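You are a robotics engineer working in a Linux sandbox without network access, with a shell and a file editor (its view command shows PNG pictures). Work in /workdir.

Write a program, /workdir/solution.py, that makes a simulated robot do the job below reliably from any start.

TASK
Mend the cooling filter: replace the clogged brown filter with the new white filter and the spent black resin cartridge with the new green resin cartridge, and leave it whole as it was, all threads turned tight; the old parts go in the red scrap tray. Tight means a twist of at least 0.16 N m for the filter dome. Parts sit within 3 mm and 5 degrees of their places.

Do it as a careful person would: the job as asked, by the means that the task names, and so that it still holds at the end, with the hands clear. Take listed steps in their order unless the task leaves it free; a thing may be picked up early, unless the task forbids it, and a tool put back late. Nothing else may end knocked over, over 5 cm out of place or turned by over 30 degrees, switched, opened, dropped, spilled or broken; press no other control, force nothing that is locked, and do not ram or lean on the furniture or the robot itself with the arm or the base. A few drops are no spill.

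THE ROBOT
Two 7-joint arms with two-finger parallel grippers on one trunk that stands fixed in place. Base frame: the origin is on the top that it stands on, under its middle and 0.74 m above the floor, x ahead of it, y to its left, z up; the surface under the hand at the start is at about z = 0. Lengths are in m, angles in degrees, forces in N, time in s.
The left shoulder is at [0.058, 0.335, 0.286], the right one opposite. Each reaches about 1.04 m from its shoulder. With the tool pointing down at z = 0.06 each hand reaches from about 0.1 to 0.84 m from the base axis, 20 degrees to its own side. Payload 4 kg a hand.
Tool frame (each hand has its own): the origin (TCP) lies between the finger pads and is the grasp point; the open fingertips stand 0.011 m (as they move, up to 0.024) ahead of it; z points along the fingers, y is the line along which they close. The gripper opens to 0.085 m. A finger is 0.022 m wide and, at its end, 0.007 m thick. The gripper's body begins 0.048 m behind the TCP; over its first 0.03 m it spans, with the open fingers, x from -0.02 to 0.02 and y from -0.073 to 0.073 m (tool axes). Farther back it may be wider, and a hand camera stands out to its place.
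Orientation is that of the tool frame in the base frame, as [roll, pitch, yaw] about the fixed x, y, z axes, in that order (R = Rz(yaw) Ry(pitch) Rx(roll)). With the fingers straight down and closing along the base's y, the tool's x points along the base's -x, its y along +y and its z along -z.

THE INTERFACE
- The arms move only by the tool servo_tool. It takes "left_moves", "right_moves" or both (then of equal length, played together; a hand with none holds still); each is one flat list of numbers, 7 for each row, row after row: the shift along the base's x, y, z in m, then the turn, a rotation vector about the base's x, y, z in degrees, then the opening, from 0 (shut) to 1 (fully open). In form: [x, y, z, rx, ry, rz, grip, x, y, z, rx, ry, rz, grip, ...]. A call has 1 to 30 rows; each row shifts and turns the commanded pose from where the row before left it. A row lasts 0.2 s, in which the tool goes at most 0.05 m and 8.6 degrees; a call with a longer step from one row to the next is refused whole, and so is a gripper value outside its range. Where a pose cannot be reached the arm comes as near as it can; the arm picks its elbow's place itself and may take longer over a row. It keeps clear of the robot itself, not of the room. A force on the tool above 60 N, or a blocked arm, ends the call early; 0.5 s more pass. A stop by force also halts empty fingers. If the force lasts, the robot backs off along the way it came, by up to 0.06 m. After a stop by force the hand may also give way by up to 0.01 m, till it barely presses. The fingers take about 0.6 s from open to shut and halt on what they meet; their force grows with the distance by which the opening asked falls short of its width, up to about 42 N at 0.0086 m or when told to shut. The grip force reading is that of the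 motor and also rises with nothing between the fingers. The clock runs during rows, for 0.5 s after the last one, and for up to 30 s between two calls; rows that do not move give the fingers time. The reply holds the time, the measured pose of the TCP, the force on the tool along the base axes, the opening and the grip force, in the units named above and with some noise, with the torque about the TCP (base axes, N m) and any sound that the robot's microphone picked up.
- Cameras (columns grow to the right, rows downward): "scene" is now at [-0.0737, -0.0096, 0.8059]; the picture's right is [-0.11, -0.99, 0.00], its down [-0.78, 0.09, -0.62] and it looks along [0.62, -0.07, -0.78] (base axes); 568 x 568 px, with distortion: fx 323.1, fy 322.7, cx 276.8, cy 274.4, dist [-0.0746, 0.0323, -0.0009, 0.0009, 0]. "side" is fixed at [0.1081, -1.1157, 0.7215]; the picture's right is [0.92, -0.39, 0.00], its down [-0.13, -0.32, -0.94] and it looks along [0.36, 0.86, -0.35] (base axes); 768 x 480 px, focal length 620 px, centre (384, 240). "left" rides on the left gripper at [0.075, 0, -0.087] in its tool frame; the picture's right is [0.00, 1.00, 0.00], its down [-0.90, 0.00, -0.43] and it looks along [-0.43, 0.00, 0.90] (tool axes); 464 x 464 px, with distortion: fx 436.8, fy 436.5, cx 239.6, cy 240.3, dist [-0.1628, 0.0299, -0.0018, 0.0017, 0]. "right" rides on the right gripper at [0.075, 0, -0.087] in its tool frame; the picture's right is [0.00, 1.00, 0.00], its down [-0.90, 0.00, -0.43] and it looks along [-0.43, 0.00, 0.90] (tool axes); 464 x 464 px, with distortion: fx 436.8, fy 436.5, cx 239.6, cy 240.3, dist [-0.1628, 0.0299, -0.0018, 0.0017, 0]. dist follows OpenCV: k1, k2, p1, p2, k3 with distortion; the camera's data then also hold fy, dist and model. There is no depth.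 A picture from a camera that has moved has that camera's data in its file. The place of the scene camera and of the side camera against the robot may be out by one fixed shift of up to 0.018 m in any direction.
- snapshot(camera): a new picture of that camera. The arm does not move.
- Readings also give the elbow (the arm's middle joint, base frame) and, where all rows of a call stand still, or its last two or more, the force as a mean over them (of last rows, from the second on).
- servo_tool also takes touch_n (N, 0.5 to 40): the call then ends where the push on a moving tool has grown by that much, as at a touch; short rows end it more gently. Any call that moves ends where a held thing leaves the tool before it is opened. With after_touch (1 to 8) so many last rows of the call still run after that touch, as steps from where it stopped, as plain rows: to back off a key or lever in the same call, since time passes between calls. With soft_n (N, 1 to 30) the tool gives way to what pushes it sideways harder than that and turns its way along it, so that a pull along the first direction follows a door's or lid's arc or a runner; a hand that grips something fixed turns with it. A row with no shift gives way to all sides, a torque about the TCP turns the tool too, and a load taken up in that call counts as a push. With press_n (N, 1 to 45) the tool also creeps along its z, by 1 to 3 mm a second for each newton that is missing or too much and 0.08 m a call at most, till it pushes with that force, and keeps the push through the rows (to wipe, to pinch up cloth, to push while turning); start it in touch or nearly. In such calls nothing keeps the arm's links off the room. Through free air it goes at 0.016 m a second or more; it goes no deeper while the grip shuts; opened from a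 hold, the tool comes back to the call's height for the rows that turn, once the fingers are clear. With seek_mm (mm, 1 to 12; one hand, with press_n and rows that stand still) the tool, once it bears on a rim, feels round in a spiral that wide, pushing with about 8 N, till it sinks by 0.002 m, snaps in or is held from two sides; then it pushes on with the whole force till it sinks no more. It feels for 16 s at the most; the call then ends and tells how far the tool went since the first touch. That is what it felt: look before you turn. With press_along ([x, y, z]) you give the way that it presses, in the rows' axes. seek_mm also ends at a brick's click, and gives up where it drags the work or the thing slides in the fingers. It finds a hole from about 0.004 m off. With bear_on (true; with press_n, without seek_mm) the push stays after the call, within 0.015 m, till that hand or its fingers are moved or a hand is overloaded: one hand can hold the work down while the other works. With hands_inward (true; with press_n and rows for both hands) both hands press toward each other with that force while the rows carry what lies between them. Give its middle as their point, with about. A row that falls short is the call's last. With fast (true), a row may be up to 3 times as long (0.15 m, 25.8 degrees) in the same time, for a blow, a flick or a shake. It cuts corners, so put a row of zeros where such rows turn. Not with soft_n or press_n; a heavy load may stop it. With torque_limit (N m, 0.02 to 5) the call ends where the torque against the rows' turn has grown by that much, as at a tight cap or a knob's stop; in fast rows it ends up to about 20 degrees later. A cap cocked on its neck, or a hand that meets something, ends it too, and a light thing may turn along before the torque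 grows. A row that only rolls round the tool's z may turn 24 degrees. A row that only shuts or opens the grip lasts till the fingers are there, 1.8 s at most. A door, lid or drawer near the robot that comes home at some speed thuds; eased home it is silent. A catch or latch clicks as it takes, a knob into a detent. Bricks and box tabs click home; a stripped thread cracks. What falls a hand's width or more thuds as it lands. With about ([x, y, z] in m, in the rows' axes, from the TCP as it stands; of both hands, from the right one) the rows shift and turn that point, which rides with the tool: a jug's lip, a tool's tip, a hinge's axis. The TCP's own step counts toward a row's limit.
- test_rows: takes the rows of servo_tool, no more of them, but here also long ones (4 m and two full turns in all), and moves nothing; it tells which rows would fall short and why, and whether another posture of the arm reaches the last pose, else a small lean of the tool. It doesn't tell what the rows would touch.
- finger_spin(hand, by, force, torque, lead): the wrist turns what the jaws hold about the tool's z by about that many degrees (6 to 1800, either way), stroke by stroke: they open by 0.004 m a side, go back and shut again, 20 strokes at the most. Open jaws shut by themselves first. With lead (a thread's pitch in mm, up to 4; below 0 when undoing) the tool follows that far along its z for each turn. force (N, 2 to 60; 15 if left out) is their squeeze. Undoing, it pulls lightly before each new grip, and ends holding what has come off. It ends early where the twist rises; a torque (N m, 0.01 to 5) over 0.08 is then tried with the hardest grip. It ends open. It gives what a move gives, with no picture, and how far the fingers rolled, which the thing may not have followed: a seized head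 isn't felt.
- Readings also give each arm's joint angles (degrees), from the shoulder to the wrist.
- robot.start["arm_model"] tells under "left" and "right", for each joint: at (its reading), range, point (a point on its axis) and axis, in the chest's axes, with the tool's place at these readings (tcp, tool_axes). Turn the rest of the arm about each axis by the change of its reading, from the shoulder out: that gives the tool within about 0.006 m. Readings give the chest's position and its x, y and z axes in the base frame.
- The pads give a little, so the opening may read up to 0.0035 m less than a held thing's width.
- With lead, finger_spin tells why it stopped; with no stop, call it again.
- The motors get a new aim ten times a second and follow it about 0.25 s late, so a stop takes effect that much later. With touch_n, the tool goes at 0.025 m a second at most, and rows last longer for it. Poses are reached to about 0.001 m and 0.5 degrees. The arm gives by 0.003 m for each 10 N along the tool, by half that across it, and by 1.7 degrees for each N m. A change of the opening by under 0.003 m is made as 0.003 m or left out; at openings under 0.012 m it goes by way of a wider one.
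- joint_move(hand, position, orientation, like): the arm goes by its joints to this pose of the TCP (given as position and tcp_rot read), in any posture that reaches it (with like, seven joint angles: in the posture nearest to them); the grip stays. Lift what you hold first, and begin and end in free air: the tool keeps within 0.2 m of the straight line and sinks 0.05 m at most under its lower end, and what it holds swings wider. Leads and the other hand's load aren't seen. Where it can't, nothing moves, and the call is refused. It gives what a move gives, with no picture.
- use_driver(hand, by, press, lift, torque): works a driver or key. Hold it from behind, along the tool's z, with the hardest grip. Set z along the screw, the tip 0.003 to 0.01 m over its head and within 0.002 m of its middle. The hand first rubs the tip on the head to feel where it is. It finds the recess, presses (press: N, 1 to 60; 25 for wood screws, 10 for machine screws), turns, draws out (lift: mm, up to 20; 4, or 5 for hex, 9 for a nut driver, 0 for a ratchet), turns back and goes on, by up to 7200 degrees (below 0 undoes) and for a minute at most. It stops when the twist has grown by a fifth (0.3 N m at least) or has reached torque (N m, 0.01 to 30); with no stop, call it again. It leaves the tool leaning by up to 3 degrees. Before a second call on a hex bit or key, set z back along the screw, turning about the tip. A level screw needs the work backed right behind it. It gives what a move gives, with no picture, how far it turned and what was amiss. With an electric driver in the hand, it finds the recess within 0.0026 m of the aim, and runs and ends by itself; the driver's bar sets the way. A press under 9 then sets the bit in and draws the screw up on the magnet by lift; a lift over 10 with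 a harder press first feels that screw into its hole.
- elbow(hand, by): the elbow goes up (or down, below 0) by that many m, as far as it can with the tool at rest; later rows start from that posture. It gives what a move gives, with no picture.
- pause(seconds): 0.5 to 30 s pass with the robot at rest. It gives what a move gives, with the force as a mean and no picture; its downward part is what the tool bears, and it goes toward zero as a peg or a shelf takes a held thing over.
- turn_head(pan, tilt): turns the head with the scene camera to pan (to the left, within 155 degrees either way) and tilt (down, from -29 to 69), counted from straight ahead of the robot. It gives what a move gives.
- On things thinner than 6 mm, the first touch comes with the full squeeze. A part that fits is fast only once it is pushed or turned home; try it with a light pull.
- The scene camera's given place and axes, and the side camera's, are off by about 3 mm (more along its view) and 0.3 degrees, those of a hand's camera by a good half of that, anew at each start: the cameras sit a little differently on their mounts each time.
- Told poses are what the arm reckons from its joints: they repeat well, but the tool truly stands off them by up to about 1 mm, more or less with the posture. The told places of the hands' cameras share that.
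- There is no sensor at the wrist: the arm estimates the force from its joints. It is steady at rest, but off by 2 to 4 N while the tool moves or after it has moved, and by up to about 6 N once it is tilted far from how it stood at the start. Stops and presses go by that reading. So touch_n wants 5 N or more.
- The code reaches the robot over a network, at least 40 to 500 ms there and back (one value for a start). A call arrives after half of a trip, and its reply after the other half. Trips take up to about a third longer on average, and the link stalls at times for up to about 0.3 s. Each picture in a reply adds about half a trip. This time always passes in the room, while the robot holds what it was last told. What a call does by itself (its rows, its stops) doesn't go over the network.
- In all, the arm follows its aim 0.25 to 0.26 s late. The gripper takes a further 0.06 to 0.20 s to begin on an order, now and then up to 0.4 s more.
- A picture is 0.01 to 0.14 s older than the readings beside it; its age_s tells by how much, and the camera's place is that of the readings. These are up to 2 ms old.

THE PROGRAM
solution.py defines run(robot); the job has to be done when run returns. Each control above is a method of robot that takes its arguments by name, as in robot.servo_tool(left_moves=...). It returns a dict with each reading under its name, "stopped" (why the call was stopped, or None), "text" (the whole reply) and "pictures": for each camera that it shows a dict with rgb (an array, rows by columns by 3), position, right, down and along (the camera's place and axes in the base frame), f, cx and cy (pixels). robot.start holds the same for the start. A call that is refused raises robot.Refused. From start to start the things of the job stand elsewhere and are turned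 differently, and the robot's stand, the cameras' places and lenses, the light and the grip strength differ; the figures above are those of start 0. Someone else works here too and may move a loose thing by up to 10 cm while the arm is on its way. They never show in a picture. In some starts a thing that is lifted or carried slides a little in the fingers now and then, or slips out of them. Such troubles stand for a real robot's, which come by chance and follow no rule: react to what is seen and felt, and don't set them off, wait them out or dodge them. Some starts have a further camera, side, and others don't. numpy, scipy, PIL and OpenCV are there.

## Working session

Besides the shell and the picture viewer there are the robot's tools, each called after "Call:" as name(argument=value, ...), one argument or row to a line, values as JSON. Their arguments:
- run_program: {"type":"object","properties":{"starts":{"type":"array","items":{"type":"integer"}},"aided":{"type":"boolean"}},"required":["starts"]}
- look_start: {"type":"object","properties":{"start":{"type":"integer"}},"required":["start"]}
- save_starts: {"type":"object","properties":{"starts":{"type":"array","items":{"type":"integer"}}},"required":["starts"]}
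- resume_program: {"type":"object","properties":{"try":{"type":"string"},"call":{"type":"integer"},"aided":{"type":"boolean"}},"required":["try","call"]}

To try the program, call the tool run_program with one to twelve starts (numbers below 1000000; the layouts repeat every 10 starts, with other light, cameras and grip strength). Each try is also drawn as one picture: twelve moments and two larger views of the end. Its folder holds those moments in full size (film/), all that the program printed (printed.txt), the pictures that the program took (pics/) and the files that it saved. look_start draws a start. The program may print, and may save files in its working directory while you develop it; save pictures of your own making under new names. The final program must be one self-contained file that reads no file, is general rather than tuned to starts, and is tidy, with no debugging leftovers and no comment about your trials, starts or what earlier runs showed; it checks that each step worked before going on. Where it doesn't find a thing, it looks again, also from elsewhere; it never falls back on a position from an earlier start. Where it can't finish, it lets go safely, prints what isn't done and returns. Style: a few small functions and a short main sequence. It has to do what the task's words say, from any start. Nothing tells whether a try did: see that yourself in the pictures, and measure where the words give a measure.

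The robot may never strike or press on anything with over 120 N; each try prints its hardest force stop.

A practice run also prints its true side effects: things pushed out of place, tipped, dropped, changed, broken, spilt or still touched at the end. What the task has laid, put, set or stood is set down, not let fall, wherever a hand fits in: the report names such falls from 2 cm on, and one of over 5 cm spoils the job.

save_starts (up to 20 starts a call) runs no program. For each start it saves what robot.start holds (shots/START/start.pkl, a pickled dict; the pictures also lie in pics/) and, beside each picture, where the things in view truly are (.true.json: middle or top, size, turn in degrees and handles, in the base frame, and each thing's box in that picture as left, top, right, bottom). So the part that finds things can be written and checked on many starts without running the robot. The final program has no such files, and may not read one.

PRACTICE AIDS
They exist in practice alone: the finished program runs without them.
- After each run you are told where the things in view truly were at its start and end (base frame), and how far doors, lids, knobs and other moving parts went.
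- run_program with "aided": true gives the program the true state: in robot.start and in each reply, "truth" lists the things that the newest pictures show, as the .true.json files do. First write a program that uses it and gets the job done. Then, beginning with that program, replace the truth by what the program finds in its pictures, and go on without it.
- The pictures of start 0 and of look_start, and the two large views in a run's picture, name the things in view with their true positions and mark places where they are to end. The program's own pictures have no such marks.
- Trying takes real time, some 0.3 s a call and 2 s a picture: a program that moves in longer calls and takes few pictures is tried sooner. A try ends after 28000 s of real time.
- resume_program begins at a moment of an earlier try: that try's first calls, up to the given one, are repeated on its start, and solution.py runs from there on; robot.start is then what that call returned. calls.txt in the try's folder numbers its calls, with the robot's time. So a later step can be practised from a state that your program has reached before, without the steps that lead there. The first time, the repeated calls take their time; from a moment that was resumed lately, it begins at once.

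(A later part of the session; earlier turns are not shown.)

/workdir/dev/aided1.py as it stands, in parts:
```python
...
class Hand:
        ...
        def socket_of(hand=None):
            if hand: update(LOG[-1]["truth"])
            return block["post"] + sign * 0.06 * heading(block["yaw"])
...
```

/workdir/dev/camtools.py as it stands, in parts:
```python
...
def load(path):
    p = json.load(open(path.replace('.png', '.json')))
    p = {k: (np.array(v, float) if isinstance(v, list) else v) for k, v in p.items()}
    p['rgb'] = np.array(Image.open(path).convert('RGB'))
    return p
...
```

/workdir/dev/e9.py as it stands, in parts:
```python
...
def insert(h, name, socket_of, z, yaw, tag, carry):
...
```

```bash
cd /workdir && grep -n -i "moved\|dome_off\|dome_lifted\|stands" runs/011_start1/printed.txt | cut -c1-200; python3 - <<'E'
import json,glob,numpy as np,cv2,sys
sys.path.insert(0,'dev')
from camtools import *
# rectify the leaflet from best available picture
best=[]
for s in range(20):
    for cam in ('side','scene'):
        t=json.load(open(f'shots/{s}/pics/000_{cam}.true.json'))
        T=t if isinstance(t,list) else t.get('things',t)
        for o in T:
            if 'leaflet' in o['name'] and 'box' in o:
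                b=o['box']; best.append(((b[2]-b[0])*(b[3]-b[1]),s,cam,b))
best.sort(reverse=True); print(best[:6])
E
```

```text
15:   stands ([0.335, -0.381, 0.017], 0)
20:   held dome dome_off t=257.5 offset [0.     0.0002 0.0621] tilt 0 dyaw -155 open 0.0596 centre [0.477, -0.001, 0.104]
21:   held dome dome_lifted t=260.2 offset [-0.0039  0.0002  0.0719] tilt 5 dyaw -153 open 0.0396 centre [0.476, -0.005, 0.193]
26:   stands ([0.343, -0.085, 0.057], 0)
27:   MOVED brown stage 0 by 0.017 [0.47, -0.017, 0.081] 68.0 0
35:   stands ([0.496, 0.352, 0.047], 0)
46:   MOVED dome stage 0 by 0.008 [0.343, -0.085, 0.057] -153.0 0
65:   held dome dome_off t=638.4 offset [-0.0043 -0.0013  0.0635] tilt 0 dyaw -66 open 0.0587 centre [0.514, 0.096, 0.104]
66:   held dome dome_lifted t=640.7 offset [-0.0037 -0.0001  0.1613] tilt 0 dyaw -65 open 0.0 centre [0.514, 0.096, 0.104]
[(36234, 1, 'scene', [52, 177, 250, 360]), (35217, 1, 'side', [330, 363, 631, 480]), (35208, 12, 'side', [289, 285, 505, 448]), (35125, 16, 'side', [278, 355, 559, 480]), (28302, 15, 'scene', [90, 162, 268, 321]), (27886, 4, 'scene', [261, 411, 452, 557])]
```

```bash
cd /workdir && python3 - <<'E'
from PIL import Image
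a=Image.open('shots/1/pics/000_scene.png').crop((40,165,265,370)).resize((900,820),Image.LANCZOS)
b=Image.open('shots/12/pics/000_side.png').crop((280,275,515,460)).resize((1040,820),Image.LANCZOS)
W=Image.new('RGB',(1940,820));W.paste(a,(0,0));W.paste(b,(900,0));W.save('tmp/leaf.png')
E
```

```text
(no output)
```

View /workdir/tmp/leaf.png

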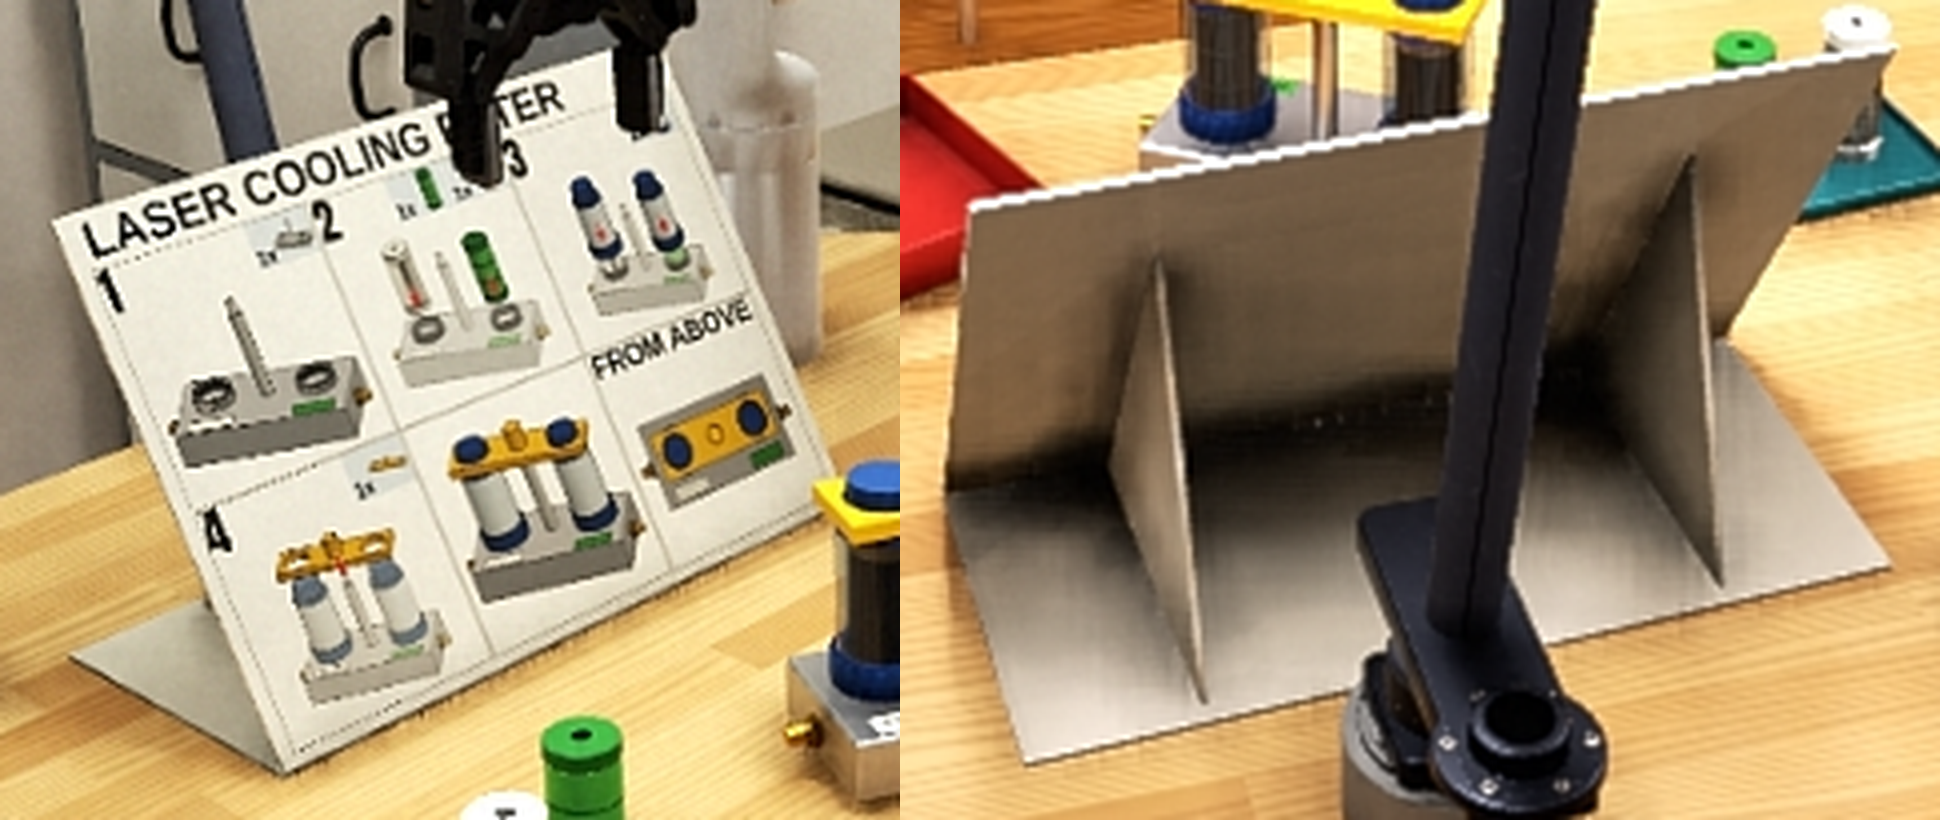

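```bash
cd /workdir && cat > dev/aided2.py <<'E'
import json
import numpy as np
from scipy.spatial.transform import Rotation as Rot
np.set_printoptions(precision=4, suppress=True, linewidth=200)
UP = np.array([0.0, 0.0, 1.0])
DOWN = Rot.from_euler("y", 180, degrees=True)
LOG, TXT = [], []
def say(*a):
    TXT.append(" ".join(str(x) for x in a)); open("trace.txt", "w").write("\n".join(TXT))

def heading(deg): return np.array([np.cos(np.radians(deg)), np.sin(np.radians(deg)), 0.0])
def at(p, z): return np.array([p[0], p[1], z])
def wrap(a, period=360): return (a + period / 2) % period - period / 2
def attitude(yaw, lean=0.0): return Rot.from_euler("ZY", [yaw, lean], degrees=True) * DOWN

class Hand:
    def __init__(s, robot, name):
        s.robot, s.name, s.side = robot, name, 1 if name == "left" else -1
        s.grip = 0.085; s.lean = 0.0
        s.read(robot.start); s.anchor()
    def read(s, r):
        n = s.name; s.reply = r
        s.pos = np.array(r[n + "_position"], float)
        s.rot = Rot.from_euler("xyz", r[n + "_tcp_rot"], degrees=True)
        s.opening = r[n + "_opening"]; s.force = np.array(r[n + "_ft_force"], float)
        s.joints = r[n + "_joint angles"]
        x = [l for l in r["text"].split("\n") if not l.startswith(("left", "right", "chest", "head", "time", "truth"))]
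        if x: say("   !", n, r["time"], [l[:110] for l in x])
        return r
    def anchor(s):
        s.aim, s.aim_rot = s.pos.copy(), s.rot
        y = s.rot.as_matrix()[:, 1]
        rough = s.side * (150 - s.joints[6])
        s.yaw = rough + wrap(np.degrees(np.arctan2(-y[0], y[1])) - rough)
        m = s.rot.as_matrix(); s.lean = np.degrees(np.arctan2(m[2, 0], -m[2, 2])); s.lean = 0.0 if abs(s.lean) < 4 else s.lean
    def show(s, tag=""):
        r = s.reply
        say(f"{r['time']:6.1f}", s.name[0], tag, s.pos, r[s.name + "_tcp_rot"], "o", s.opening, "F", s.force, "Tz", r[s.name + "_wrist_torque"][2], "q", np.round(s.joints).astype(int))
    def play(s, rows, **k):
        for i in range(0, len(rows), 30):
            flat = [float(v) for row in rows[i:i + 30] for v in (*row, s.grip / 0.085)]
            r = s.read(s.robot.servo_tool(**{s.name + "_moves": flat}, **k))
            if r["stopped"]:
                if "commanded pose is now the measured" in r["text"] or "touch_n" in k or True: s.anchor()
                return False
        return True
    def go(s, pos=None, yaw=None, lean=None, grip=None, step=0.04, rest=0, **k):
        pos = s.aim if pos is None else np.array(pos, float)
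        yaw = s.yaw if yaw is None else yaw
        lean = s.lean if lean is None else lean
        if grip is not None: s.grip = grip
        n = int(max(1, np.ceil(np.linalg.norm(pos - s.aim) / step), np.ceil(np.hypot(yaw - s.yaw, lean - s.lean) / 7.5)))
        rows, last = [], s.aim_rot
        for f in np.arange(1, n + 1) / n:
            rot = attitude(s.yaw + f * (yaw - s.yaw), s.lean + f * (lean - s.lean))
            rows.append([*((pos - s.aim) / n), *(rot * last.inv()).as_rotvec(degrees=True)]); last = rot
        s.aim, s.aim_rot, s.yaw, s.lean = pos.copy(), last, yaw, lean
        return s.play(rows + [[0] * 6] * rest, **k)
    def move(s, pos=None, yaw=None, lean=None, **k):
        pos = s.aim.copy() if pos is None else np.array(pos, float)
        yaw = s.yaw if yaw is None else yaw
        lean = s.lean if lean is None else lean
        for attempt in range(2):
            ok = s.go(pos, yaw, lean, **k)
            if np.linalg.norm(s.pos - pos) < 0.0025 and (s.rot * attitude(yaw, lean).inv()).magnitude() < 0.03: return True
            s.show(f"SHORT of {pos} {yaw}"); s.anchor()
        raise RuntimeError("cannot move")
    def roll(s, by, lead=0.0, step=24, **k):
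        n = int(max(1, np.ceil(abs(by) / step)))
        axis = -s.aim_rot.apply([0, 0, 1])
        s.aim = s.aim + UP * lead * by / 360; s.yaw += by; s.aim_rot = Rot.from_rotvec(axis * by, degrees=True) * s.aim_rot
        return s.play([[0, 0, lead * by / 360 / n, *(axis * by / n)]] * n, **k)
    def jaws(s, g): s.grip = g; return s.play([[0] * 6])
    def settle(s, pos, yaw=None):
        s.move(pos, yaw, rest=1, step=0.03)
        for _ in range(2):
            e = pos - s.pos
            if np.linalg.norm(e[:2]) < 0.0004: break
            s.go(s.aim + at(e, 0), rest=1)
    def lower(s, z, step=0.004, n=7):
        for _ in range(4):
            f0 = s.force[2]
            if s.go(at(s.aim, z), step=step, touch_n=n): return False
            z1 = s.pos[2]
            if s.go(at(s.aim, max(z, z1 - 0.012)), step=0.003, touch_n=n) or z1 - s.pos[2] > 0.0015: s.show(f"false touch at {z1}"); continue
            return True
    def look(s, tag):
        r = s.robot.snapshot(camera=s.name)
        LOG.append(dict(tag=tag, hand=s.name, pos=s.pos.tolist(), rot=s.reply[s.name + "_tcp_rot"], yaw=s.yaw, opening=s.opening, time=s.reply["time"], cam=r["pictures"][s.name]["position"].tolist(), truth=r["truth"]))
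        json.dump(LOG, open("log.json", "w"))
        for t in r["truth"]:
            if "centre" in t and "dome" not in t["name"]:
                old = SEEN.get(t["name"])
                if old is not None and np.linalg.norm(np.array(old[:2]) - t["centre"][:2]) > 0.004 and np.linalg.norm(s.pos[:2] - t["centre"][:2]) > 0.02 or old is not None and s.opening > 0.05 and np.linalg.norm(np.array(old[:2]) - t["centre"][:2]) > 0.004: say("   CHANGED", t["name"], old, t["centre"], t["yaw"], t["tilt"], tag, s.reply["time"])
                SEEN[t["name"]] = t["centre"]; KNOWN[t["name"]] = t
        return r["truth"]
    def home(s):
        if s.aim[2] < 0.25: s.move(at(s.aim, 0.27))
        s.move([0.42, s.side * 0.38, 0.32], 0, 0)
SEEN, KNOWN = {}, {}
def known(name): return [t for n, t in KNOWN.items() if name in n][0]
def pick(truth, name, near):
    c = [t for t in truth if name in t["name"] and "centre" in t]
    return min(c, key=lambda t: np.linalg.norm(np.array(t["centre"][:2]) - near[:2])) if c else None

def held(h, name, tag):
    t = pick(h.look(tag), name, h.pos)
    if t is None: say("   held", name, tag, "NOT SEEN", h.opening); raise RuntimeError("lost " + name)
    say("   held", name, tag, f"t={h.reply['time']}", "offset", h.rot.inv().apply(np.array(t["centre"]) - h.pos).round(4), "tilt", t["tilt"], "dyaw", round(wrap(t["yaw"] - h.yaw)), "open", h.opening, "centre", t["centre"])
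    if h.opening < 0.015: raise RuntimeError("lost " + name)
    return np.array(t["centre"])

def reach(h, name, guess, top, dz, yaw, opening, tag):
    p = np.array(guess, float)
    if h.aim[2] < 0.24: h.move(at(h.aim, 0.24))
    for attempt in range(4):
        h.move(at(p, max(0.24, top + 0.08)), yaw, grip=opening)
        for k, height in enumerate((0.08, dz)):
            if k < 1: h.settle(at(p, top + height))
            else:
                h.settle(at(p, top + 0.035))
                if h.lower(top + dz, step=0.005, n=8): h.show("BUMP"); h.look(tag + "_bump"); break
            t = pick(h.look(f"{tag}_reach{k}"), name, p)
            if t is None: say("   not seen", name); t = pick(h.robot.snapshot(camera="scene")["truth"], name, p)
            q = np.array(t["centre"]); moved = np.linalg.norm((q - p)[:2]); p = q
            if moved > 0.005: say("   MOVED", name, "stage", k, "by", round(moved, 3), t["centre"], t["yaw"], t["tilt"]); break
        else:
            return p
        h.move(at(h.aim, max(0.24, top + 0.08)))
    raise RuntimeError("cannot reach " + name)

def set_down(h, name, spot, z, yaw, opening, tag):
    h.move(at(spot, h.aim[2]), yaw); held(h, name, tag + "_carried")
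    h.move(at(spot, z + 0.03), rest=1); held(h, name, tag + "_low")
    h.lower(z - 0.015); h.show("down " + name)
    h.jaws(opening); h.anchor(); h.move(at(h.aim, z + 0.08))
    t = pick(h.look(tag + "_left"), name, spot); say("   stands", t and (t["centre"], t["tilt"]))

def insert(h, name, socket_of, z, yaw, tag, carry):
    h.move(at(h.aim, carry)); held(h, name, tag + "_lifted")
    h.move(at(socket_of(), carry) + 0.045 * heading(yaw), yaw, rest=1); c = held(h, name, tag + "_beside")
    s = socket_of(); off = at(c - h.pos, 0); off = off if np.linalg.norm(off) > 0.0015 else 0 * off
    h.settle(at(s - off, carry)); c = held(h, name, tag + "_over")
    off = at(c - h.pos, 0); off = off if np.linalg.norm(off) > 0.0015 else 0 * off
    if name != "dome": h.settle(at(s - off, z + 0.035))
    else: h.go(at(s - off, z + 0.03), step=0.005, touch_n=8)
    held(h, name, tag + "_near")
    h.lower(z - 0.008); h.show("seated " + name); held(h, name, tag + "_seated")

def unscrew(h):
    lo = h.side * 150 - 115
    for i in range(8):
        h.jaws(0.05); h.roll(lo - h.yaw); h.jaws(0)
        if abs(h.opening - 0.04) > 0.003: h.show("BAD GRIP")
        h.roll(230, 0.003); h.show("undone")
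        if i >= 4:
            z = h.aim[2]
            if not h.lower(z + 0.015, step=0.003, n=9): return
            h.show("STILL ON"); h.go(at(h.aim, z))

def screw(h):
    hi = h.side * 150 + 115; total = 0
    def regrip():
        h.jaws(0.05); h.go(lean=0); h.roll(hi - h.yaw); h.jaws(0)
    for by in (230, 230, 230, 230, 105):
        regrip(); y = h.yaw
        ok = h.roll(-by, 0.003, torque_limit=0.35); total += y - h.yaw
        if not ok: h.show(f"EARLY {total}"); break
    stops = 0
    for i in range(10):
        if h.yaw - 60 < hi - 240: regrip()
        y = h.yaw; ok = h.roll(-60 if not stops else -15, 0.003, step=2 if not stops else 1, torque_limit=0.25); total += y - h.yaw
        t = pick(LOG[-1]["truth"], "dome", h.pos); h.show(f"tight {ok} {total:.1f}")
        stops = 0 if ok else stops + 1
        if stops == 2: break

def run(robot):
    R, L = Hand(robot, "right"), Hand(robot, "left")
    try: job(robot, R, L); print("DONE")
    except RuntimeError as e:
        say("FAILED", e); print("FAILED", e, TXT[-3:])
        for h in (R, L):
            if abs(h.pos[1]) < 0.37 or h.pos[2] < 0.3:
                robot.pause(seconds=2); h.anchor(); h.go(at(h.aim, 0.3)); say([(t["name"], t.get("centre"), t.get("tilt")) for t in h.look("failed")])

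def job(robot, R, L):
    L.move([0.38, 0.30, 0.35], 0); L.look("survey")
    R.move([0.38, -0.30, 0.35], 0); R.look("survey")
    L.move([0.40, 0.02, 0.35], 0); L.look("survey")
    z = np.zeros(3); g = lambda n: np.array(known(n)["centre"])
    byaw = lambda: known("filter block")["yaw"]
    post = lambda: at(g("filter block") + 0.008 * heading(byaw() + 90), 0)
    socket = lambda sign: post() + sign * 0.06 * heading(byaw())
    rel = lambda hand: byaw() - 90 + hand.side * 45
    for h in (R, L)[::-1]:
        for yaw, hz in ((0, 0.32), (0, 0.23), (90, 0.23), (180, 0.23), (180, 0.30)):
            h.move(at(post(), hz), byaw() - 90 + h.side * yaw, rest=1); h.look("calib")
        h.home()
    for attempt in range(3):
        p0 = post(); az = np.clip(byaw(), 70, 95); d = at(socket(1), 0.085)
        back = -attitude(az, 70).apply([0, 0, 1])
        L.move(d + 0.10 * back + 0.10 * UP, az, 70); L.move(d + 0.07 * back, rest=1); L.look("hold0")
        if np.linalg.norm(post() - p0) < 0.004: break
        L.move(d + 0.10 * back + 0.10 * UP)
    L.go(d + 0.005 * back, step=0.015, touch_n=8, rest=1); L.look("hold1"); L.jaws(0); L.show("holding")
    reach(R, "bar", post(), 0.165, 0.001, byaw() - 90, 0.043, "bar"); R.jaws(0); held(R, "bar", "bar_gripped")
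    L.play([[0] * 6] * 5, press_n=20, press_along=[0, 0, -1], bear_on=True); L.show("press")
    for i in range(10):
        R.go(R.aim + 0.004 * UP, step=0.002, rest=2); R.show("pull")
        if "pop" in R.reply["text"] or R.pos[2] > 0.172: break
    held(R, "bar", "bar_pulled")
    R.move(at(R.aim, 0.23)); held(R, "bar", "bar_lifted")
    L.play([[0] * 6] * 6, press_n=1, press_along=[0, 0, -1]); L.show("eased")
    L.jaws(0.085); L.show("opened"); L.anchor(); L.move(d + 0.10 * back); L.move(L.aim + 0.1 * UP); L.home()
    barspot = np.array([0.335, -0.38, 0])
    set_down(R, "bar", barspot, 0.036, 0, 0.043, "barpark")
    spots = {}
    for h in (R, L):
        reach(h, "dome", socket(h.side), 0.151, 0.005, rel(h), 0.062, "dome")
        unscrew(h); held(h, "dome", "dome_off")
        h.move(at(h.aim, 0.265), step=0.02); held(h, "dome", "dome_lifted")
        spots[h.side] = np.array([0.335, post()[1] + h.side * 0.14, 0])
        set_down(h, "dome", spots[h.side], 0.118, 0, 0.062, "domepark")
        if h is R: R.home()
    for sign, old, new in ((-1, "brown", "white"), (1, "black", "green")):
        reach(L, old, socket(sign), 0.123, -0.005, rel(L), 0.058, "old"); L.jaws(0); held(L, old, "old_gripped")
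        L.move(at(L.aim, 0.15), step=0.01); L.move(at(L.aim, 0.25)); held(L, old, "old_lifted")
        L.move(at(g("red scrap"), 0.25), 0); held(L, old, "tray"); tray = known("red scrap")
        set_down(L, old, np.array(tray["centre"]) - sign * 0.045 * heading(tray["yaw"]), 0.084, 45, 0.058, "scrap"); L.home()
        reach(R, new, g(new), 0.089, -0.005, known("spares")["yaw"] - 135, 0.058, "new"); R.jaws(0); held(R, new, "new_gripped")
        R.move(at(R.aim, 0.12), step=0.02)
        insert(R, new, lambda: socket(sign), 0.118, rel(R), "new", 0.25)
        R.jaws(0.058); R.anchor(); R.move(at(R.aim, 0.21)); say("   in:", pick(R.look("new_left"), new, z)["centre"], socket(sign))
        if sign < 0: R.home()
    for h in (R, L):
        reach(h, "dome", spots[h.side], 0.113, 0.005, 0, 0.062, "parked"); h.jaws(0); held(h, "dome", "parked_gripped")
        h.move(at(h.aim, 0.15), step=0.02)
        insert(h, "dome", lambda: socket(h.side), 0.165, rel(h), "domeon", 0.26)
        screw(h)
        h.jaws(0.062); h.anchor(); h.move(at(h.aim, 0.24), rel(h)); t = pick(h.look("dome_done"), "dome", socket(h.side)); say("   dome:", t["centre"], t["yaw"])
        h.home()
    reach(R, "bar", barspot, 0.034, 0.001, 0, 0.043, "barback"); R.jaws(0); held(R, "bar", "barback_gripped")
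    R.move(at(R.aim, 0.07), step=0.02); R.move(at(R.aim, 0.24)); held(R, "bar", "barback_lifted")
    R.move(at(post(), 0.24) + 0.045 * heading(byaw() - 90), byaw() - 90, rest=1); held(R, "bar", "barback_beside")
    R.settle(at(post(), 0.20)); held(R, "bar", "barback_over")
    R.lower(0.16); R.show("bar touch"); held(R, "bar", "barback_touch")
    for n in (15, 25, 30, 35, 40, 45, 45):
        R.play([[0] * 6] * 6, press_n=n); R.show(f"press {n}")
        if "snap" in R.reply["text"]: break
    R.play([[0] * 6] * 10, press_n=1); R.anchor(); held(R, "bar", "barback_pressed")
    R.go(R.aim + 0.006 * UP, step=0.002, rest=3); R.show("tug")
    R.jaws(0.043); R.anchor(); R.move(at(R.aim, 0.26)); R.look("end"); R.home()
E
cp dev/aided2.py solution.py
```

```text
(no output)
```

Call:
run_program(
  starts=[2,3,4,5],
  aided=true,
)

```text
start 2: the program ran to its end; ended at 719 s after 416 calls; force stops 0; side effects: none; picture: runs/016_start2/film.png
truly, at the start (base frame, m): cooling filter block middle [0.481, -0.067, 0.074], turned 56.0 degrees; new white filter middle [0.438, -0.368, 0.047], turned 96.0 degrees; new green resin cartridge middle [0.43, -0.296, 0.047], turned 96.0 degrees; filter dome middle [0.441, -0.112, 0.095], turned 56.0 degrees; filter dome middle [0.507, -0.012, 0.095], turned 56.0 degrees; yellow locking bar middle [0.474, -0.062, 0.148], turned 56.0 degrees; clogged brown filter middle [0.441, -0.112, 0.081], turned 56.0 degrees; spent black resin cartridge middle [0.507, -0.012, 0.081], turned 56.0 degrees; red scrap tray top [0.503, 0.22, 0.004], turned 112.0 degrees; spares tray middle [0.434, -0.332, 0.007], turned 96.0 degrees; red scrap tray middle [0.503, 0.22, 0.018], turned 112.0 degrees; cooling filter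 leaflet middle [0.176, -0.028, 0.133], turned 93.0 degrees
truly, at the end (base frame, m): cooling filter block middle [0.481, -0.067, 0.074], turned 56.0 degrees; new white filter middle [0.441, -0.111, 0.081], turned 56.0 degrees; new green resin cartridge middle [0.508, -0.012, 0.081], turned 56.0 degrees; filter dome middle [0.441, -0.112, 0.095], turned 84.0 degrees; filter dome middle [0.508, -0.013, 0.095], turned -121.0 degrees; yellow locking bar middle [0.474, -0.063, 0.148], turned 56.0 degrees; clogged brown filter middle [0.486, 0.261, 0.047], turned 90.0 degrees; spent black resin cartridge middle [0.52, 0.176, 0.047], turned 90.0 degrees; red scrap tray top [0.503, 0.22, 0.004], turned 112.0 degrees; spares tray middle [0.434, -0.332, 0.007], turned 96.0 degrees; red scrap tray middle [0.503, 0.22, 0.018], turned 112.0 degrees
DONE

start 3: the program ran to its end; ended at 267 s after 156 calls; force stops 0; side effects: cf dome1 is still touched; picture: runs/016_start3/film.png
truly, at the start (base frame, m): cooling filter block middle [0.472, 0.068, 0.074], turned 97.0 degrees; new white filter middle [0.527, -0.225, 0.047], turned 103.0 degrees; new green resin cartridge middle [0.511, -0.155, 0.047], turned 103.0 degrees; filter dome middle [0.472, 0.007, 0.095], turned 97.0 degrees; filter dome middle [0.457, 0.126, 0.095], turned 97.0 degrees; yellow locking bar middle [0.465, 0.067, 0.148], turned 97.0 degrees; clogged brown filter middle [0.472, 0.007, 0.081], turned 97.0 degrees; spent black resin cartridge middle [0.457, 0.126, 0.081], turned 97.0 degrees; red scrap tray top [0.446, 0.311, 0.004], turned 87.0 degrees; red scrap tray middle [0.446, 0.311, 0.018], turned 87.0 degrees; spares tray middle [0.519, -0.19, 0.007], turned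 103.0 degrees; cooling filter leaflet middle [0.171, 0.054, 0.133], turned 89.0 degrees
truly, at the end (base frame, m): cooling filter block middle [0.472, 0.068, 0.074], turned 97.0 degrees; new white filter middle [0.527, -0.225, 0.047], turned 103.0 degrees; new green resin cartridge middle [0.511, -0.155, 0.047], turned 103.0 degrees; filter dome middle [0.336, -0.075, 0.057], turned -156.0 degrees; filter dome middle [0.334, 0.207, 0.235], turned -94.0 degrees; yellow locking bar middle [0.333, -0.38, 0.017], turned 90.0 degrees; clogged brown filter middle [0.472, 0.007, 0.081], turned 97.0 degrees; spent black resin cartridge middle [0.457, 0.126, 0.081], turned 97.0 degrees; red scrap tray top [0.446, 0.311, 0.004], turned 87.0 degrees; cooling filter leaflet middle [0.171, 0.054, 0.133], turned 89.0 degrees; red scrap tray middle [0.446, 0.311, 0.018], turned 87.0 degrees; spares tray middle [0.519, -0.19, 0.007], turned 103.0 degrees
FAILED cannot move [' 261.5 l SHORT of [0.335 0.207 0.148] 0 [0.3355 0.2069 0.1509] [179.9, 0.2, 179.8] o 0.04 F [-3.   0.5  6.8] Tz 0.26 q [ 57  14  40 127 -14  42 172]', ' 262.5 l SHORT of [0.335 0.207 0.148] 0 [0.3353 0.2069 0.1508] [179.9, 0.4, 179.8] o 0.04 F [-3.9  0.1 13.4] Tz 0.27 q [ 57  14  40 127 -13  42 172]', 'FAILED cannot move']

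start 4: the program ran to its end; ended at 634 s after 418 calls; force stops 0; side effects: none; picture: runs/016_start4/film.png
truly, at the start (base frame, m): cooling filter block middle [0.455, 0.029, 0.074], turned 92.0 degrees; new white filter middle [0.502, -0.248, 0.047], turned 85.0 degrees; new green resin cartridge middle [0.508, -0.176, 0.047], turned 85.0 degrees; filter dome middle [0.45, -0.031, 0.095], turned 92.0 degrees; filter dome middle [0.445, 0.089, 0.095], turned 92.0 degrees; yellow locking bar middle [0.447, 0.029, 0.148], turned 92.0 degrees; clogged brown filter middle [0.45, -0.031, 0.081], turned 92.0 degrees; spent black resin cartridge middle [0.445, 0.089, 0.081], turned 92.0 degrees; red scrap tray top [0.436, 0.318, 0.004], turned 98.0 degrees; red scrap tray middle [0.436, 0.318, 0.018], turned 98.0 degrees; cooling filter leaflet middle [0.176, -0.043, 0.133], turned 91.0 degrees; spares tray middle [0.505, -0.212, 0.007], turned 85.0 degrees
truly, at the end (base frame, m): cooling filter block middle [0.455, 0.029, 0.074], turned 93.0 degrees; new white filter middle [0.45, -0.031, 0.081], turned 93.0 degrees; new green resin cartridge middle [0.444, 0.089, 0.081], turned 93.0 degrees; filter dome middle [0.45, -0.031, 0.095], turned 164.0 degrees; filter dome middle [0.444, 0.089, 0.095], turned -41.0 degrees; yellow locking bar middle [0.447, 0.029, 0.148], turned 94.0 degrees; clogged brown filter middle [0.43, 0.362, 0.047], turned 95.0 degrees; spent black resin cartridge middle [0.442, 0.274, 0.047], turned 85.0 degrees; red scrap tray middle [0.436, 0.318, 0.018], turned 98.0 degrees; spares tray middle [0.505, -0.212, 0.007], turned 85.0 degrees
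DONE

start 5: the program ran to its end; ended at 608 s after 413 calls; force stops 0; side effects: none; picture: runs/016_start5/film.png
truly, at the start (base frame, m): cooling filter block middle [0.485, 0.007, 0.074], turned 71.0 degrees; new white filter middle [0.481, -0.279, 0.047], turned 78.0 degrees; new green resin cartridge middle [0.496, -0.209, 0.047], turned 78.0 degrees; filter dome middle [0.458, -0.047, 0.095], turned 71.0 degrees; filter dome middle [0.497, 0.067, 0.095], turned 71.0 degrees; yellow locking bar middle [0.478, 0.01, 0.148], turned 71.0 degrees; clogged brown filter middle [0.458, -0.047, 0.081], turned 71.0 degrees; spent black resin cartridge middle [0.497, 0.067, 0.081], turned 71.0 degrees; red scrap tray top [0.503, 0.33, 0.004], turned 63.0 degrees; spares tray middle [0.488, -0.244, 0.007], turned 78.0 degrees; cooling filter leaflet middle [0.171, 0.017, 0.133], turned 86.0 degrees; red scrap tray middle [0.503, 0.33, 0.018], turned 63.0 degrees
truly, at the end (base frame, m): cooling filter block middle [0.485, 0.007, 0.074], turned 70.0 degrees; new white filter middle [0.456, -0.046, 0.081], turned 69.0 degrees; new green resin cartridge middle [0.498, 0.067, 0.081], turned 68.0 degrees; filter dome middle [0.457, -0.046, 0.095], turned 124.0 degrees; filter dome middle [0.499, 0.066, 0.095], turned -94.0 degrees; yellow locking bar middle [0.478, 0.01, 0.148], turned 69.0 degrees; clogged brown filter middle [0.524, 0.37, 0.047], turned 90.0 degrees; spent black resin cartridge middle [0.484, 0.29, 0.047], turned 90.0 degrees; red scrap tray top [0.503, 0.33, 0.004], turned 63.0 degrees; red scrap tray middle [0.503, 0.33, 0.018], turned 63.0 degrees; spares tray middle [0.488, -0.244, 0.007], turned 78.0 degrees
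DONE
```

```bash
cd /workdir; ls runs; grep -H "CHANGED\|MOVED\|FAILED\|SHORT\|BUMP\|false\|STILL\|EARLY\|BAD\|heard" runs/016*/trace.txt | cut -c1-230
```

```text
002_start0
003_start0
004_start0
004_start1
004_start2
005_start0
006_start0
007_start0
008_start0
009_start1
010_start1
011_start1
012_start1
013_start1
014_start1
015_start1
016_start2
016_start3
016_start4
016_start5
runs/016_start2/trace.txt:   ! right 84.9 ['heard: pop']
runs/016_start2/trace.txt: 697.1 r false touch at 0.1802 [ 0.4744 -0.063   0.168 ] [180.0, -0.1, 145.8] o 0.024 F [ 0.1 -0.1 -0.9] Tz 0.03 q [  4  42 -49  88  33  66  86]
runs/016_start2/trace.txt:   ! right 706.6 ['heard: snap']
runs/016_start2/trace.txt: 715.2 r SHORT of [ 0.4749 -0.0634  0.26  ] -34.29965093450406 [ 0.4747 -0.0623  0.266 ] [-180.0, -0.2, 145.7] o 0.0428 F [ 1.3 -1.9  0.1] Tz 0.02 q [  4  36 -52  77  28  80  91]
runs/016_start3/trace.txt:  61.1 r SHORT of [0.4641 0.067  0.245 ] 7.0 [0.4656 0.0681 0.2433] [-179.9, -0.1, -172.9] o 0.0428 F [-1.8 -0.9 -0.3] Tz 0.07 q [ 24  46 -46  62  31  84 123]
runs/016_start3/trace.txt:   ! right 78.4 ['heard: pop']
runs/016_start3/trace.txt: 259.0 l SHORT of [0.335 0.207 0.265] 0 [0.3341 0.2093 0.2638] [-179.9, -0.1, -179.6] o 0.04 F [-0.5 -2.  -1.5] Tz 0.24 q [ 64   1  42 114  -1  65 158]
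runs/016_start3/trace.txt: 261.5 l SHORT of [0.335 0.207 0.148] 0 [0.3355 0.2069 0.1509] [179.9, 0.2, 179.8] o 0.04 F [-3.   0.5  6.8] Tz 0.26 q [ 57  14  40 127 -14  42 172]
runs/016_start3/trace.txt: 262.5 l SHORT of [0.335 0.207 0.148] 0 [0.3353 0.2069 0.1508] [179.9, 0.4, 179.8] o 0.04 F [-3.9  0.1 13.4] Tz 0.27 q [ 57  14  40 127 -13  42 172]
runs/016_start3/trace.txt:FAILED cannot move
runs/016_start4/trace.txt:   ! right 77.5 ['heard: pop']
runs/016_start4/trace.txt:   ! right 622.2 ['heard: snap']
runs/016_start4/trace.txt: 629.9 r SHORT of [0.4475 0.0287 0.26  ] 2.5999999999999943 [0.4467 0.0282 0.2642] [-180.0, -0.2, -177.4] o 0.0433 F [ 0.4 -2.1 -2.1] Tz -0.2 q [ 16  42 -56  70  34  84 116]
runs/016_start5/trace.txt:   ! right 72.3 ['heard: pop']
runs/016_start5/trace.txt:   ! right 596.3 ['heard: snap']
runs/016_start5/trace.txt: 603.9 r SHORT of [0.4769 0.0105 0.26  ] -19.80000000000004 [0.4771 0.0099 0.2655] [-179.7, -0.2, 160.2] o 0.0429 F [ 0.4 -2.1 -1.3] Tz -0.14 q [ 14  43 -52  67  32  85  99]
```

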